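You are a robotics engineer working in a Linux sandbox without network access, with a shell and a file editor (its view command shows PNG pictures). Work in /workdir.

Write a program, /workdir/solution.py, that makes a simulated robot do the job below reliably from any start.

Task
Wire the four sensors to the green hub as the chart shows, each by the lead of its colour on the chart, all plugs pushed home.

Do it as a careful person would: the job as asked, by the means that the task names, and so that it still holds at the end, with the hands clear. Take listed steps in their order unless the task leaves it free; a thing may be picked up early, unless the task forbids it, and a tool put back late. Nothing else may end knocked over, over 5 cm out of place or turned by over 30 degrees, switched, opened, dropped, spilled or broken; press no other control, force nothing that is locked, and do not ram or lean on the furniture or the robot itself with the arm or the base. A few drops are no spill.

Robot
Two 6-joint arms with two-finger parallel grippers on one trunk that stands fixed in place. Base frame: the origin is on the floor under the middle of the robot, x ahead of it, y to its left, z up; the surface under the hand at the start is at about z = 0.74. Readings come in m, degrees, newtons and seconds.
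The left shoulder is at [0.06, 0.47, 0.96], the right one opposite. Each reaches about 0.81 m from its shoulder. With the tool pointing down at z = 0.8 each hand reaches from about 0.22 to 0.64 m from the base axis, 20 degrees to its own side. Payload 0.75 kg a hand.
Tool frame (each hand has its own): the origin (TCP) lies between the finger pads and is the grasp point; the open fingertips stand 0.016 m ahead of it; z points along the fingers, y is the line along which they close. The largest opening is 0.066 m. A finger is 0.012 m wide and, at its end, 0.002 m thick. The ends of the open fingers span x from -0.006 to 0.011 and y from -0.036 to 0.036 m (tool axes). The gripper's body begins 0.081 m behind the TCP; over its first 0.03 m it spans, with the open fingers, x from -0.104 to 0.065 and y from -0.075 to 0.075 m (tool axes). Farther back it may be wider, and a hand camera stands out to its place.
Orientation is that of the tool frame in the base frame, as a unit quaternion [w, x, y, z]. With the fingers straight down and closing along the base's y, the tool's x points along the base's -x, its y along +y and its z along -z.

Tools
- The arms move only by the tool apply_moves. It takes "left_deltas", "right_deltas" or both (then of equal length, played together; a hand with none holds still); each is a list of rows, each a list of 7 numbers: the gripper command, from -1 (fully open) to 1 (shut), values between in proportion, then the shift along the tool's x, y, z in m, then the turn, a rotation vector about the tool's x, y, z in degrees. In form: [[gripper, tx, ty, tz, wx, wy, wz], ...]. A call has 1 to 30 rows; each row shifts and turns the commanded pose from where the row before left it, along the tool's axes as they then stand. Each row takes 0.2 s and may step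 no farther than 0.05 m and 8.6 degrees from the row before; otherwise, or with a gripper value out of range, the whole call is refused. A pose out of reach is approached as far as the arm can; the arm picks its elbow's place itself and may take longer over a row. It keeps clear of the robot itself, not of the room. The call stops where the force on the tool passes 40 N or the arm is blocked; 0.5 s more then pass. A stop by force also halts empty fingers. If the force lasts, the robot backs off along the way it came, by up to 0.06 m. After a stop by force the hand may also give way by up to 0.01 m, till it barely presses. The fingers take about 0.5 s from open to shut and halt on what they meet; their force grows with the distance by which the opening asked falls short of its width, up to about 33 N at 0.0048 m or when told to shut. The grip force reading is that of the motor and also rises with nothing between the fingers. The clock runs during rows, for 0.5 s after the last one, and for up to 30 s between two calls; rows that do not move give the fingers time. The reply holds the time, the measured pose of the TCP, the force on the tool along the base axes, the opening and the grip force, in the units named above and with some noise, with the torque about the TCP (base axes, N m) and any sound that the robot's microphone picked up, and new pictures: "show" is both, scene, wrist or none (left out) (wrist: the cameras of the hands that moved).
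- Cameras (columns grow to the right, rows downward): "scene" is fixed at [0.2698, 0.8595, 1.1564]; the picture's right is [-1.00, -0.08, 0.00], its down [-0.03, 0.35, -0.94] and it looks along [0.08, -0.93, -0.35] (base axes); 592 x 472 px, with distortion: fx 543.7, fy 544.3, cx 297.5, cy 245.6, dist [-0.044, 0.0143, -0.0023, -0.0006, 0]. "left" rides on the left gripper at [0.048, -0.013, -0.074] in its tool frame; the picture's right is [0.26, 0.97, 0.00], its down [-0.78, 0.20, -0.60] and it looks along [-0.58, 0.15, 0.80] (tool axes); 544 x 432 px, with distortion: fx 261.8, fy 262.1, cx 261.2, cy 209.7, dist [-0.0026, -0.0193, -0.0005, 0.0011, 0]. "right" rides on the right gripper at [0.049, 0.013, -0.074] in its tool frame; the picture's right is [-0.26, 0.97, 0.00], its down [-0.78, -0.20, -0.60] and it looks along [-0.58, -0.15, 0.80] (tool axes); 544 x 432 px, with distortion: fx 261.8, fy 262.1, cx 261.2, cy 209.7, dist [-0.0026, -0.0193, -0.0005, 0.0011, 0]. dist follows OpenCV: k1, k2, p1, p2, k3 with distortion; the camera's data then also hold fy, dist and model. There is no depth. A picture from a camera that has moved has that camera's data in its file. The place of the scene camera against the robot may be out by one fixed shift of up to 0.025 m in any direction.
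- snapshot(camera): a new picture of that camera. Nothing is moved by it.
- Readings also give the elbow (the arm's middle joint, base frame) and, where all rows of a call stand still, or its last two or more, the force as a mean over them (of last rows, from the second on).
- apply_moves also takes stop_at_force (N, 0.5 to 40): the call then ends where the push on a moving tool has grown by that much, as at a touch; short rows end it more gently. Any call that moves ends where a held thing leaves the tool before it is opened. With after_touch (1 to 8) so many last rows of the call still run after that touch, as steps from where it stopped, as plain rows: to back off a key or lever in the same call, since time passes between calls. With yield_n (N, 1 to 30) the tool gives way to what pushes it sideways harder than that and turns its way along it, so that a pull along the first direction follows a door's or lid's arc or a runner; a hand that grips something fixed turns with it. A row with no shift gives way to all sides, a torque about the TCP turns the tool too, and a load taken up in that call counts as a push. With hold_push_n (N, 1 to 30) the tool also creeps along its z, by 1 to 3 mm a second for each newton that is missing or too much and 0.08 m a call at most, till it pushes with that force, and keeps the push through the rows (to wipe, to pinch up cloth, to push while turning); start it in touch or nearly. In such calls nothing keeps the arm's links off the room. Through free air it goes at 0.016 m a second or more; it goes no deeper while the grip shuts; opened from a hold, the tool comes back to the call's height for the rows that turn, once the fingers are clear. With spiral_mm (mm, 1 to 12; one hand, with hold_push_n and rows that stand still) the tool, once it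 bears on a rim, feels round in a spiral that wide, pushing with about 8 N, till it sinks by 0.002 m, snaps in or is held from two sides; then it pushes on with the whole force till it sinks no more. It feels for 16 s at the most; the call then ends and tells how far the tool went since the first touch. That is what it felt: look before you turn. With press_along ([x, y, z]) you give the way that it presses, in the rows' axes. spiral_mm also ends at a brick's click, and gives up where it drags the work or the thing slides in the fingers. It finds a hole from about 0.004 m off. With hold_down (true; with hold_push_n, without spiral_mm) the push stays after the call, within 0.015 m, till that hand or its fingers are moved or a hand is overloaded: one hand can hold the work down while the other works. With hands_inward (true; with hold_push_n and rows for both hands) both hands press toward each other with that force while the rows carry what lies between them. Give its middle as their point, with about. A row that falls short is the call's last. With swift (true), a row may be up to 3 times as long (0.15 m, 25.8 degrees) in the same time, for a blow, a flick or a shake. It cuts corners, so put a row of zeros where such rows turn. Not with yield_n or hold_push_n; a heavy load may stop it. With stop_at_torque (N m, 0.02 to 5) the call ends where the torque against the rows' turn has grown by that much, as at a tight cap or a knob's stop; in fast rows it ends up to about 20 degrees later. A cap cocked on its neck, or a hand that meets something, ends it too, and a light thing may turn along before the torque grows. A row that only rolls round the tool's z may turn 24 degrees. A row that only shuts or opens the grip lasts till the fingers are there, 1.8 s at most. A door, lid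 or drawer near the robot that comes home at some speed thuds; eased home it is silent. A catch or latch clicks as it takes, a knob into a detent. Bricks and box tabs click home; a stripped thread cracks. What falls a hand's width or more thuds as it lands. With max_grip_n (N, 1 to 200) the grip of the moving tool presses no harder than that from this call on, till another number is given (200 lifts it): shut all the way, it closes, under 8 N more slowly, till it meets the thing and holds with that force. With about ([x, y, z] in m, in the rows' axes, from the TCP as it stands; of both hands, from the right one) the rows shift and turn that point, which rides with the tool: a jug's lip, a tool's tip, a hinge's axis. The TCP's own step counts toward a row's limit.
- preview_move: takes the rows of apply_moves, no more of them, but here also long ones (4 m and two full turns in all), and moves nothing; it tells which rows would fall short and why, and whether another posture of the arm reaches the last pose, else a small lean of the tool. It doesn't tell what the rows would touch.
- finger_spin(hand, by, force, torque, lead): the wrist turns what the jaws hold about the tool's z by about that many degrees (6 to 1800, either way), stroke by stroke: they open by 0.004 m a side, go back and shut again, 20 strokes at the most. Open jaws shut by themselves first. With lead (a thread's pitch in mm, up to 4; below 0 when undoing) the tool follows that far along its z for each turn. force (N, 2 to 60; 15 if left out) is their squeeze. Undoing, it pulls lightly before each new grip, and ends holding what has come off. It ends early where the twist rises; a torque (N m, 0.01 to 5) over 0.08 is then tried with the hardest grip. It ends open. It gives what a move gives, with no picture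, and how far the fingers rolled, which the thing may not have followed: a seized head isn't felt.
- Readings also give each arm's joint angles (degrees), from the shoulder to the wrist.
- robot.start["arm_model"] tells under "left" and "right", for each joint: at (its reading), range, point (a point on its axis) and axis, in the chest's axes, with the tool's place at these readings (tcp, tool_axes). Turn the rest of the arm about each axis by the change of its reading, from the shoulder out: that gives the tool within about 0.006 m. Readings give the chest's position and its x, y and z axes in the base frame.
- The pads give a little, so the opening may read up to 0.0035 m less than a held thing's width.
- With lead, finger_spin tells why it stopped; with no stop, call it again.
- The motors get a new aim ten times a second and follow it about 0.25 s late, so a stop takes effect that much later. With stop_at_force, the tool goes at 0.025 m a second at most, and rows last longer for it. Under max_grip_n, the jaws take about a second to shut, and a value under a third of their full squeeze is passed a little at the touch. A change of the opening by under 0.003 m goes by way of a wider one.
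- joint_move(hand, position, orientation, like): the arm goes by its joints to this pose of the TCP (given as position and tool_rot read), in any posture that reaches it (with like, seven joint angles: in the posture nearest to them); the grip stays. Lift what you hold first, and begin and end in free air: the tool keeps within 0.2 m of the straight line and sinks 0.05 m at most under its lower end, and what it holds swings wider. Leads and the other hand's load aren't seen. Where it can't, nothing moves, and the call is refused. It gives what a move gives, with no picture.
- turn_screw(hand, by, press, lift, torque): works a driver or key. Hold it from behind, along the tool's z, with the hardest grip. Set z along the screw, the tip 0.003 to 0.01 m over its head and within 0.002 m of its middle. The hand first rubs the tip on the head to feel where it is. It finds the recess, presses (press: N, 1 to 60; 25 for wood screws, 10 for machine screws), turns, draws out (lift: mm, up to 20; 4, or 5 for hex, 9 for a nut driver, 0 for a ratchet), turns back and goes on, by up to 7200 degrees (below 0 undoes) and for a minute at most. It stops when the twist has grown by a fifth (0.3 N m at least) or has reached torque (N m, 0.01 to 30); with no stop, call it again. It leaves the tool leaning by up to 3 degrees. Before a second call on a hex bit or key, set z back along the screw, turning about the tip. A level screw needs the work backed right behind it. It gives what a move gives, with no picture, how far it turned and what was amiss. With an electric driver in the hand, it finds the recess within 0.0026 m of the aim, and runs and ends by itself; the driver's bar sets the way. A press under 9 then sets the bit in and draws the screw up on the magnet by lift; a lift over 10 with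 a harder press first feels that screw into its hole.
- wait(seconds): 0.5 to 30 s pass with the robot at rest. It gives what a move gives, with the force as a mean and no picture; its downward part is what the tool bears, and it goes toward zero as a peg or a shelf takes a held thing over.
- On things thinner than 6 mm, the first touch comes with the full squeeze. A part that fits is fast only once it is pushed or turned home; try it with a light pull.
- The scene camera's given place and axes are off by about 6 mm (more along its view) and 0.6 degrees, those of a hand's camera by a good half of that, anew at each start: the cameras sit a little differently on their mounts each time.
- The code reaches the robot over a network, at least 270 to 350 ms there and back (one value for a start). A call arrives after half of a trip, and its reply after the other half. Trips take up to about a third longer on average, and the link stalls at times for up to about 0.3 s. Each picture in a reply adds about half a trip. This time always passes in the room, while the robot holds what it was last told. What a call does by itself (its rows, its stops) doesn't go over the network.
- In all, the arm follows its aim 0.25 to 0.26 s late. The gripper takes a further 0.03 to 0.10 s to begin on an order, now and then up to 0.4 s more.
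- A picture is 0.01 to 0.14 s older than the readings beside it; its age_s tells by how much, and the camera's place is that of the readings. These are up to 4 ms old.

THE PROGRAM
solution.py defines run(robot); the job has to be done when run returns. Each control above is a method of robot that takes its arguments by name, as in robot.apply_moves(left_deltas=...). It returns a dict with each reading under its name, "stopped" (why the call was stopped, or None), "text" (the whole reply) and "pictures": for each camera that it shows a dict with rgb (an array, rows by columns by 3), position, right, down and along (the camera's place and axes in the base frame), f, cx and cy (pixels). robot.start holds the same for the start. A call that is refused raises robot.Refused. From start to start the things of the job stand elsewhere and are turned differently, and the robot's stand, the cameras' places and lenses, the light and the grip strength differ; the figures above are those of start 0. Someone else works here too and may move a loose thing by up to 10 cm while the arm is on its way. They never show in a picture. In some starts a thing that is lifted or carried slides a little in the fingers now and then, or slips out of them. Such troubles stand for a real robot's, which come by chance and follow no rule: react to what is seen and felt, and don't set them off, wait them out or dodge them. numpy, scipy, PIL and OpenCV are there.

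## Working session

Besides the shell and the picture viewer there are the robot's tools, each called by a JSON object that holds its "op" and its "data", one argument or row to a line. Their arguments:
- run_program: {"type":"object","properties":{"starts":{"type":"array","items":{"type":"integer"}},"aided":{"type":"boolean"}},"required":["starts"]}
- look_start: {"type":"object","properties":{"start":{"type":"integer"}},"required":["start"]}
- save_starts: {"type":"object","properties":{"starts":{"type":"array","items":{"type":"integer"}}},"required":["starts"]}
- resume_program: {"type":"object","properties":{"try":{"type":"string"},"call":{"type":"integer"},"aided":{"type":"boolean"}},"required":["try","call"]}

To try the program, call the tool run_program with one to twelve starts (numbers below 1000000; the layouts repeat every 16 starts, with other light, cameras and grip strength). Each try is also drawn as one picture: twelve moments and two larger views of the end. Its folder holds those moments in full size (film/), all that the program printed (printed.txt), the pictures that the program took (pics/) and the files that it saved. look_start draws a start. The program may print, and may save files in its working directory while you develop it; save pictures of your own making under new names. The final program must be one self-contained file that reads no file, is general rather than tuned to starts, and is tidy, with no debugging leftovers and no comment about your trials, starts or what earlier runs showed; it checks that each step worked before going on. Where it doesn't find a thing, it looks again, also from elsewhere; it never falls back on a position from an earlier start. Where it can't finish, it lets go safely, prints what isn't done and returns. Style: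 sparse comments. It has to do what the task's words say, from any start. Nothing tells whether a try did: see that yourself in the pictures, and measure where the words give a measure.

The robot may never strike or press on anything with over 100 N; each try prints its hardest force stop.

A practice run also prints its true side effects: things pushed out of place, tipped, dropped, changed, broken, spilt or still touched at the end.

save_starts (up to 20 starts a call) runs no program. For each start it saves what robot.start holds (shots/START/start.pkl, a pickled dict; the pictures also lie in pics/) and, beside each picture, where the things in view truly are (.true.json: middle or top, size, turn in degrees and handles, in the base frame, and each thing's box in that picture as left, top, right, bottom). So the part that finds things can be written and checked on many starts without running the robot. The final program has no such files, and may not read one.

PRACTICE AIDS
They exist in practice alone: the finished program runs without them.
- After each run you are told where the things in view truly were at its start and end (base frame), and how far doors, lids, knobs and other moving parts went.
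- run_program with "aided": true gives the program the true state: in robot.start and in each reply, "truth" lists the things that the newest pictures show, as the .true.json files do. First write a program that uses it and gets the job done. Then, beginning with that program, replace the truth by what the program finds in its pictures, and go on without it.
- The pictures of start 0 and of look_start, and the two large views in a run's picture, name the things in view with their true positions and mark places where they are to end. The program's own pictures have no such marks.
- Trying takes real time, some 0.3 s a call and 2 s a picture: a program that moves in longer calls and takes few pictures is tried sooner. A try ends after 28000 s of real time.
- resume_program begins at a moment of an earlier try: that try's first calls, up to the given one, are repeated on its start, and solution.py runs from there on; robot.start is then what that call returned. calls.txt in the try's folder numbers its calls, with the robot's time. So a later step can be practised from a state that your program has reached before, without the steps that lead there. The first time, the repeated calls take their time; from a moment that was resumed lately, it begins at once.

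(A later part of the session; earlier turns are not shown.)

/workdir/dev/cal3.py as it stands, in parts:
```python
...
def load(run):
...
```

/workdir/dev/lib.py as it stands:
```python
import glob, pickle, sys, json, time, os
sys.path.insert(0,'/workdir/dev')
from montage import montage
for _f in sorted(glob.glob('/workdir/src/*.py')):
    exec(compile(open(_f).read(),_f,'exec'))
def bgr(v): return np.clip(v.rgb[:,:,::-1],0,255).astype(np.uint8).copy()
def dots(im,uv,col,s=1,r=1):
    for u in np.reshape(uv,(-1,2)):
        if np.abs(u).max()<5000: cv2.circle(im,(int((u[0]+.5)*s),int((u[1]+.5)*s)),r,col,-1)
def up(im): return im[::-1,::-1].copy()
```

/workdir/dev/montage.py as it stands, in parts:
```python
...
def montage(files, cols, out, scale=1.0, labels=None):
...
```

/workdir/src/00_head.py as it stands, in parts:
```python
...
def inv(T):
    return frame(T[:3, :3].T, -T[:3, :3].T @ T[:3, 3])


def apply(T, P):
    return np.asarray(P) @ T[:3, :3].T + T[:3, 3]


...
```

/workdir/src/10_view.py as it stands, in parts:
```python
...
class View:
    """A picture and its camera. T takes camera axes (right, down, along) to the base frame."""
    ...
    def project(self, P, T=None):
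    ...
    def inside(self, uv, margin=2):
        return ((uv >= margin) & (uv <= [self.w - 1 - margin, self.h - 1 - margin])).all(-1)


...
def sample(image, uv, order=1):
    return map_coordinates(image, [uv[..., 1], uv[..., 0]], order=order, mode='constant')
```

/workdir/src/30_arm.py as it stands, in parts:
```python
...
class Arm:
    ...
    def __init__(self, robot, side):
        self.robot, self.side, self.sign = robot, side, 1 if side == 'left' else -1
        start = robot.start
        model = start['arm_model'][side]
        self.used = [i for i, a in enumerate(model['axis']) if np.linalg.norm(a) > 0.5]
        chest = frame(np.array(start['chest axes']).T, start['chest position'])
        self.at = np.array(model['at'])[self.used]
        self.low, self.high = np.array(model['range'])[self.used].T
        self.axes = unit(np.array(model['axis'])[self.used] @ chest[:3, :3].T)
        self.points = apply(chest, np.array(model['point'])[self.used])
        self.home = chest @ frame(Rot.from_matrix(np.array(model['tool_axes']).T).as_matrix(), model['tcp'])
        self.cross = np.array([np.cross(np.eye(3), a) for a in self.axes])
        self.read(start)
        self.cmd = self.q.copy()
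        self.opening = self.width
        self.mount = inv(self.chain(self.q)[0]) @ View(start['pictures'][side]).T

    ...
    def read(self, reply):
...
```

View /workdir/start0/pics/000_scene.png

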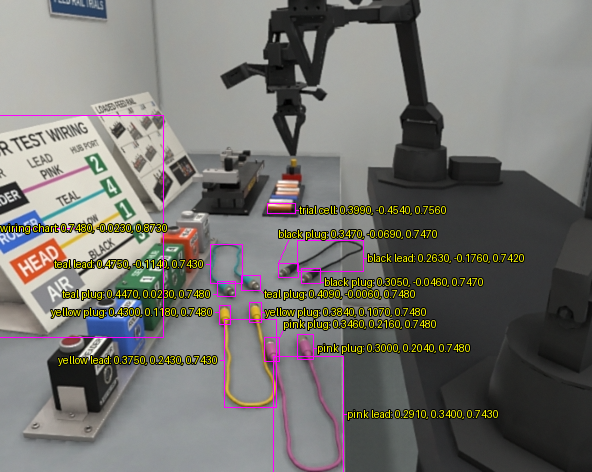

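```bash
cd /workdir && ls out shots/0 shots/0/pics runs/007_start0 runs/007_start0/film; cat dev/montage.py; cat shots/0/pics/000_scene.true.json | head -c 3000
```

```text
out:
a.png
cal.pkl
cal.txt

runs/007_start0:
calls.txt
film
film.png
log.pkl
pics
printed.txt
solution.py
views.pkl

runs/007_start0/film:
00_0s.png
01_17s.png
02_33s.png
03_44s.png
04_57s.png
05_66s.png
06_77s.png
07_90s.png
08_103s.png
09_116s.png
10_128s.png
11_131s.png

shots/0:
pics
start.pkl

shots/0/pics:
000_left.json
000_left.png
000_left.true.json
000_right.json
000_right.png
000_right.true.json
000_scene.json
000_scene.png
000_scene.true.json
import sys, cv2, numpy as np
def montage(files, cols, out, scale=1.0, labels=None):
    ims=[cv2.imread(f) if isinstance(f,str) else f for f in files]
    ims=[cv2.resize(i,None,fx=scale,fy=scale,interpolation=cv2.INTER_CUBIC if scale>1 else cv2.INTER_AREA) if scale!=1 else i.copy() for i in ims]
    h=max(i.shape[0] for i in ims); w=max(i.shape[1] for i in ims)
    rows=(len(ims)+cols-1)//cols
    M=np.zeros((rows*h,cols*w,3),np.uint8)
    for k,i in enumerate(ims):
        lab=labels[k] if labels else (files[k][-32:] if isinstance(files[k],str) else str(k))
        cv2.putText(i,lab,(3,14),0,0.45,(0,0,0),3);cv2.putText(i,lab,(3,14),0,0.45,(0,255,255),1)
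        M[(k//cols)*h:(k//cols)*h+i.shape[0],(k%cols)*w:(k%cols)*w+i.shape[1]]=i
    cv2.imwrite(out,M)
if __name__=='__main__':
    montage(sys.argv[4:],int(sys.argv[2]),sys.argv[1],float(sys.argv[3]))
{"time_s": 0.0, "things": [{"name": "pink lead", "centre": [0.291, 0.34, 0.743], "corners": [[0.254, 0.421, 0.742], [0.294, 0.231, 0.748], [0.339, 0.242, 0.748], [0.29, 0.432, 0.742]], "top_z": 0.748, "box": [273, 356, 343, 472]}, {"name": "pink plug", "centre": [0.3, 0.204, 0.748], "size": [0.015, 0.015, 0.057], "yaw": -167.0, "tilt": 90, "foot_top_z": [0.74, 0.755], "box": [297, 334, 313, 359]}, {"name": "pink plug", "centre": [0.346, 0.216, 0.748], "size": [0.015, 0.015, 0.057], "yaw": 26.0, "tilt": 90, "foot_top_z": [0.74, 0.755], "box": [264, 337, 279, 361]}, {"name": "teal lead", "centre": [0.475, -0.114, 0.743], "corners": [[0.426, -0.028, 0.748], [0.477, -0.207, 0.742], [0.508, -0.201, 0.742], [0.464, 0.001, 0.748]], "top_z": 0.748, "box": [210, 244, 242, 283]}, {"name": "teal plug", "centre": [0.409, -0.006, 0.748], "size": [0.015, 0.015, 0.057], "yaw": -143.0, "tilt": 90, "foot_top_z": [0.74, 0.755], "box": [241, 275, 260, 290]}, {"name": "teal plug", "centre": [0.447, 0.023, 0.748], "size": [0.015, 0.015, 0.057], "yaw": 38.0, "tilt": 90, "foot_top_z": [0.74, 0.755], "box": [217, 281, 235, 296]}, {"name": "yellow lead", "centre": [0.375, 0.243, 0.743], "corners": [[0.336, 0.325, 0.742], [0.377, 0.133, 0.748], [0.424, 0.145, 0.748], [0.372, 0.332, 0.742]], "top_z": 0.748, "box": [224, 319, 276, 407]}, {"name": "yellow plug", "centre": [0.384, 0.107, 0.748], "size": [0.015, 0.015, 0.057], "yaw": 16.0, "tilt": 90, "foot_top_z": [0.74, 0.755], "box": [249, 302, 261, 322]}, {"name": "yellow plug", "centre": [0.43, 0.118, 0.748], "size": [0.015, 0.015, 0.057], "yaw":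 15.0, "tilt": 90, "foot_top_z": [0.74, 0.755], "box": [219, 305, 230, 324]}, {"name": "black lead", "centre": [0.263, -0.176, 0.742], "corners": [[0.203, -0.246, 0.733], [0.238, -0.261, 0.741], [0.334, -0.093, 0.747], [0.292, -0.07, 0.747]], "top_z": 0.747, "box": [297, 240, 363, 271]}, {"name": "black plug", "centre": [0.305, -0.046, 0.747], "size": [0.015, 0.015, 0.057], "yaw": -28.0, "tilt": 90, "foot_top_z": [0.739, 0.756], "box": [301, 268, 320, 283]}, {"name": "black plug", "centre": [0.347, -0.069, 0.747], "size": [0.015, 0.015, 0.057], "yaw": -28.0, "tilt": 90, "foot_top_z": [0.739, 0.756], "box": [278, 263, 298, 277]}, {"name": "trial cell", "centre": [0.399, -0.454, 0.756], "size": [0.021, 0.021, 0.07], "yaw": -90.0, "tilt": 90, "foot_top_z": [0.745, 0.766], "box": [267, 203, 295, 213]}, {"name": "wiring chart", "centre": [0.748, -0.023, 0.873], "size": [0.42, 0.193, 0.265], "yaw": -96.0, "tilt": 0, "foot_top_z": [0.74, 1.005], "box": [-10, 115, 163, 337]}]}
```

```bash
cd /workdir && cat > /tmp/plan.py <<'EOF'
exec(open('/workdir/dev/lib.py').read())
G=pickle.load(open('dev/G.pkl','rb'))
ims=[]
for s in range(16):
    st=pickle.load(open(f'shots/{s}/start.pkl','rb'))
    B=G[s]
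    # ortho top view from the hand cameras + scene
    S=900
    xs=np.arange(0.06,-0.34,-1/S); ys=np.arange(0.42,-0.42,-1/S)
    P=np.stack(np.meshgrid(xs,ys,indexing='ij')+[np.full((len(xs),len(ys)),0.004)],-1)
    Pb=apply(B,P.reshape(-1,3))
    im=np.zeros((len(xs)*len(ys),3))
    for cam in ('scene','right','left'):
        v=View(st['pictures'][cam]); uv=v.project(Pb); ok=v.inside(uv)&(apply(inv(v.T),Pb)[:,2]>0.05)
        col=np.stack([sample(v.rgb[...,c],uv) for c in range(3)],-1)
        if cam!='scene':
            ok&=~((uv[:,1]>250)&(col.max(1)<60))
            ok&=(P.reshape(-1,3)[:,1]*(1 if cam=='left' else -1)>-0.02)
        im[ok]=col[ok]
    im=np.clip(im.reshape(len(xs),len(ys),3)[:,:,::-1],0,255).astype(np.uint8).copy()
    ims.append(im)
montage(ims[:8],2,'out/a.png',1.0,[str(s) for s in range(8)])
montage(ims[8:],2,'out/b.png',1.0,[str(s) for s in range(8,16)])
EOF
python3 /tmp/plan.py
```

```text
Traceback (most recent call last):
  File "/tmp/plan.py", line 10, in <module>
    P=np.stack(np.meshgrid(xs,ys,indexing='ij')+[np.full((len(xs),len(ys)),0.004)],-1)
               ~~~~~~~~~~~~~~~~~~~~~~~~~~~~~~~~^~~~~~~~~~~~~~~~~~~~~~~~~~~~~~~~~~~
TypeError: can only concatenate tuple (not "list") to tuple
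```

View /workdir/out/a.png

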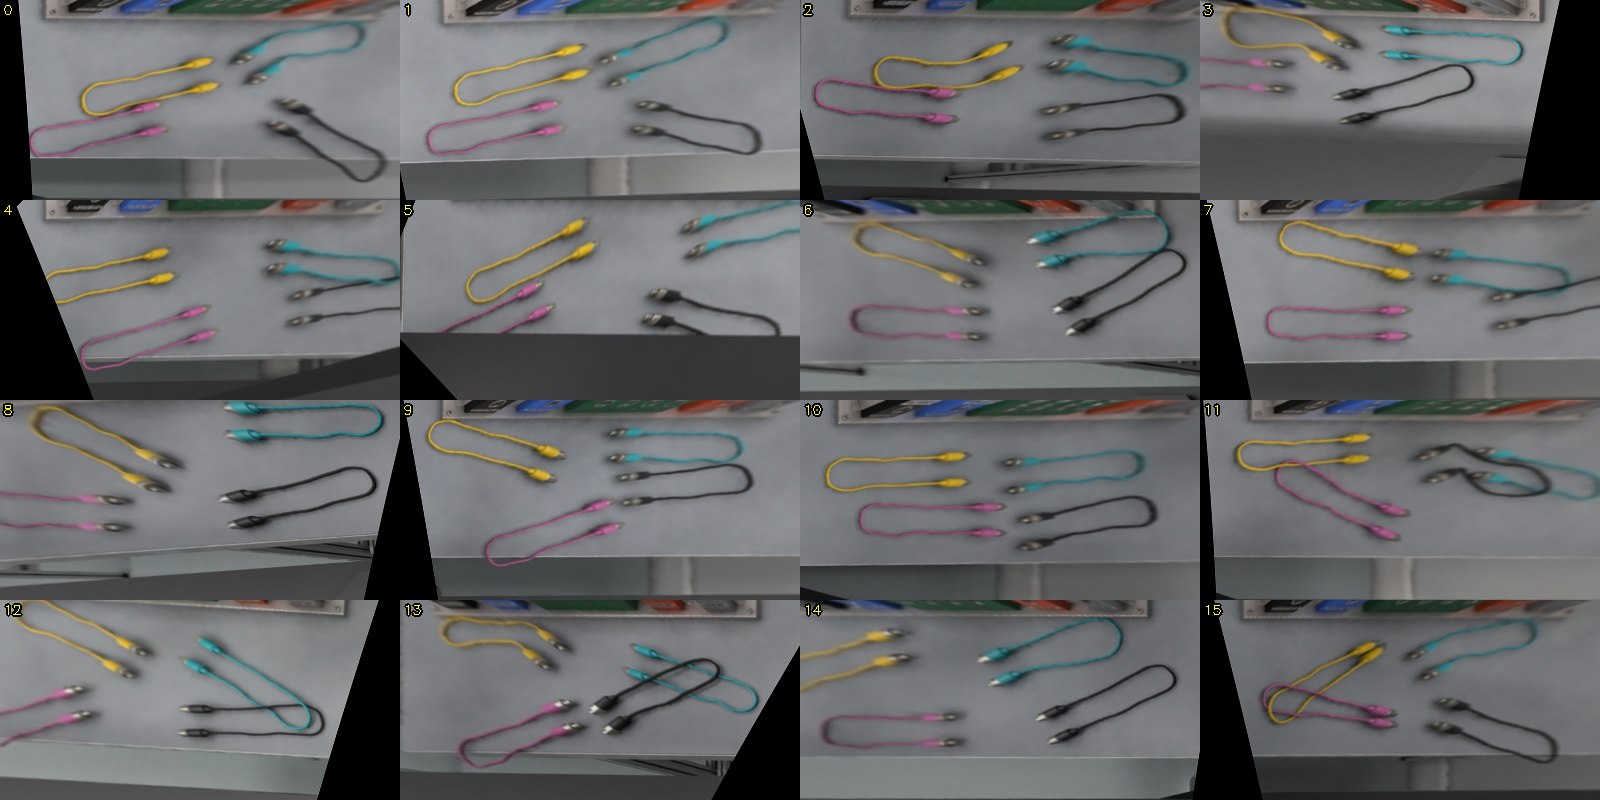

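View /workdir/out/b.png

```text
The path /workdir/out/b.png does not exist. Please provide a valid path.
```

```bash
cd /workdir && cat > /tmp/q.py <<'EOF'
exec(open('/workdir/dev/lib.py').read())
np.set_printoptions(precision=3,suppress=True,linewidth=170)
allp={}
for s in range(16):
    seen={}
    for cam in ('scene','left','right'):
        for t in json.load(open(f'shots/{s}/pics/000_{cam}.true.json'))['things']:
            if t['name'].endswith('plug'): seen[(t['name'],tuple(t['centre']))]=t
    for (n,c),t in seen.items(): allp.setdefault(n,[]).append(c)
for n,c in allp.items(): c=np.array(c); print(n,len(c),c.min(0),c.max(0))
st=pickle.load(open('shots/0/start.pkl','rb'))
print(st['arm_model']['left']); print(st.keys())
start,log=pickle.load(open('runs/007_start0/log.pkl','rb'))
for n,kw,r in log:
    if 'heard' in r['text']: print(repr(r['text'][:900]), [k for k in r.keys()])
EOF
python3 /tmp/q.py
```

```text
pink plug 32 [ 0.268 -0.059  0.747] [0.366 0.245 0.748]
teal plug 32 [ 0.34  -0.249  0.747] [0.484 0.029 0.748]
yellow plug 32 [0.325 0.002 0.747] [0.478 0.175 0.748]
black plug 32 [ 0.215 -0.232  0.747] [0.451 0.023 0.748]
{'at': [49.33, 1.73, 0.0, 78.14, -0.05, 100.77, 49.22], 'range': [[-175.0, 175.0], [-104.0, 70.0], [0.0, 0.0], [2.0, 178.0], [-175.0, 175.0], [-105.0, 126.0], [-175.0, 175.0]], 'point': [[0.06, 0.47, -0.048], [0.06, 0.47, 0.0], [0.06, 0.47, 0.0], [0.1047, 0.418, 0.2981], [0.233, 0.2687, 0.3332], [0.2972, 0.194, 0.3508], [0.2965, 0.1949, 0.2461]], 'axis': [[0.0, 0.0, -1.0], [0.7584, 0.6518, 0.0], [0.0, 0.0, 0.0], [0.7584, 0.6518, 0.0], [-0.6416, 0.7466, -0.1759], [0.7583, 0.6519, 0.0008], [0.0066, -0.0089, 0.9999]], 'slides': [False, False, False, False, False, False, False], 'tcp': [0.2959, 0.1958, 0.1511], 'tool_axes': [[-1.0, 0.0009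, 0.0058], [0.0009, 1.0, 0.0089], [-0.0058, 0.0089, -0.9999]]}
dict_keys(['stopped', 'text', 'time', 'left_position', 'left_tool_rot', 'left_wrist_force', 'left_ft_torque', 'left_grip_width', 'left_grasp_force', 'left_joint angles', 'left_elbow', 'right_position', 'right_tool_rot', 'right_wrist_force', 'right_ft_torque', 'right_grip_width', 'right_grasp_force', 'right_joint angles', 'right_elbow', 'chest position', 'chest axes', 'pictures', 'arm_model'])
"time: 53.1\nleft_position: [0.4939, 0.1505, 0.792]\nleft_tool_rot: [0.203, -0.004, 0.975, -0.094]\nleft_wrist_force: [-38.7, 2.7, 7.4]\nleft_mean force: [-38.27, 3.0, 7.63]\nleft_ft_torque: [0.22, 0.72, 0.1]\nleft_grip_width: 0.014\nleft_grasp_force: 32.7\nleft_joint angles: [38.6, 36.3, 0.0, 94.1, -14.6, 25.1, 51.0]\nleft_elbow: [0.2344, 0.3279, 1.1693]\nright_position: [0.2991, -0.3334, 1.0042]\nright_tool_rot: [0.007, 0.0, 1.0, 0.009]\nright_wrist_force: [1.9, 1.1, -1.4]\nright_mean force: [2.1, 1.2, -0.73]\nright_ft_torque: [0.01, -0.01, -0.05]\nright_grip_width: 0.0659\nright_grasp_force: 0.0\nright_joint angles: [29.4, -15.4, 0.0, 117.2, 0.5, 77.1, 29.3]\nright_elbow: [0.0425, -0.4805, 1.2665]\nleft joints allow a turn about the tool's z of: [220.0, -120.0]\nchest position: [-0.0007, -0.0, 0.9601]\nchest axes: [[1.0, 0.0, 0.0007], [0.0, 1.0, 0.0], [-0.0007, 0.0, 1.0]]\nheard: snap" ['stopped', 'text', 'time', 'left_position', 'left_tool_rot', 'left_wrist_force', 'left_mean force', 'left_ft_torque', 'left_grip_width', 'left_grasp_force', 'left_joint angles', 'left_elbow', 'right_position', 'right_tool_rot', 'right_wrist_force', 'right_mean force', 'right_ft_torque', 'right_grip_width', 'right_grasp_force', 'right_joint angles', 'right_elbow', "left joints allow a turn about the tool's z of", 'chest position', 'chest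 axes', 'heard', 'truth', 'pictures']
"time: 61.2\nleft_position: [0.4811, 0.1406, 0.7932]\nleft_tool_rot: [0.188, -0.021, 0.977, -0.099]\nleft_wrist_force: [11.8, -9.4, -7.4]\nleft_mean force: [10.86, -8.48, -6.85]\nleft_ft_torque: [0.28, 0.12, -0.01]\nleft_grip_width: 0.0142\nleft_grasp_force: 32.6\nleft_joint angles: [40.1, 35.9, 0.0, 94.2, -12.6, 26.6, 52.7]\nleft_elbow: [0.2315, 0.3279, 1.1693]\nright_position: [0.2996, -0.3336, 1.0043]\nright_tool_rot: [0.007, 0.001, 1.0, 0.01]\nright_wrist_force: [-1.3, -0.5, 0.5]\nright_mean force: [-1.19, 0.19, -1.23]\nright_ft_torque: [0.01, -0.22, 0.0]\nright_grip_width: 0.0659\nright_grasp_force: 0.1\nright_joint angles: [29.2, -15.4, 0.0, 117.2, 0.6, 77.0, 29.1]\nright_elbow: [0.0425, -0.4805, 1.2665]\nleft joints allow a turn about the tool's z of: [230.0, -120.0]\nchest position: [0.0, -0.0001, 0.9601]\nchest axes: [[1.0, 0.0, 0.0], [0.0, 1.0, 0.0], [0.0, 0.0, 1.0]]\nheard: pop\nstops so far: 2, the " ['stopped', 'text', 'time', 'left_position', 'left_tool_rot', 'left_wrist_force', 'left_mean force', 'left_ft_torque', 'left_grip_width', 'left_grasp_force', 'left_joint angles', 'left_elbow', 'right_position', 'right_tool_rot', 'right_wrist_force', 'right_mean force', 'right_ft_torque', 'right_grip_width', 'right_grasp_force', 'right_joint angles', 'right_elbow', "left joints allow a turn about the tool's z of", 'chest position', 'chest axes', 'heard', 'stops so far', 'truth', 'pictures']
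```

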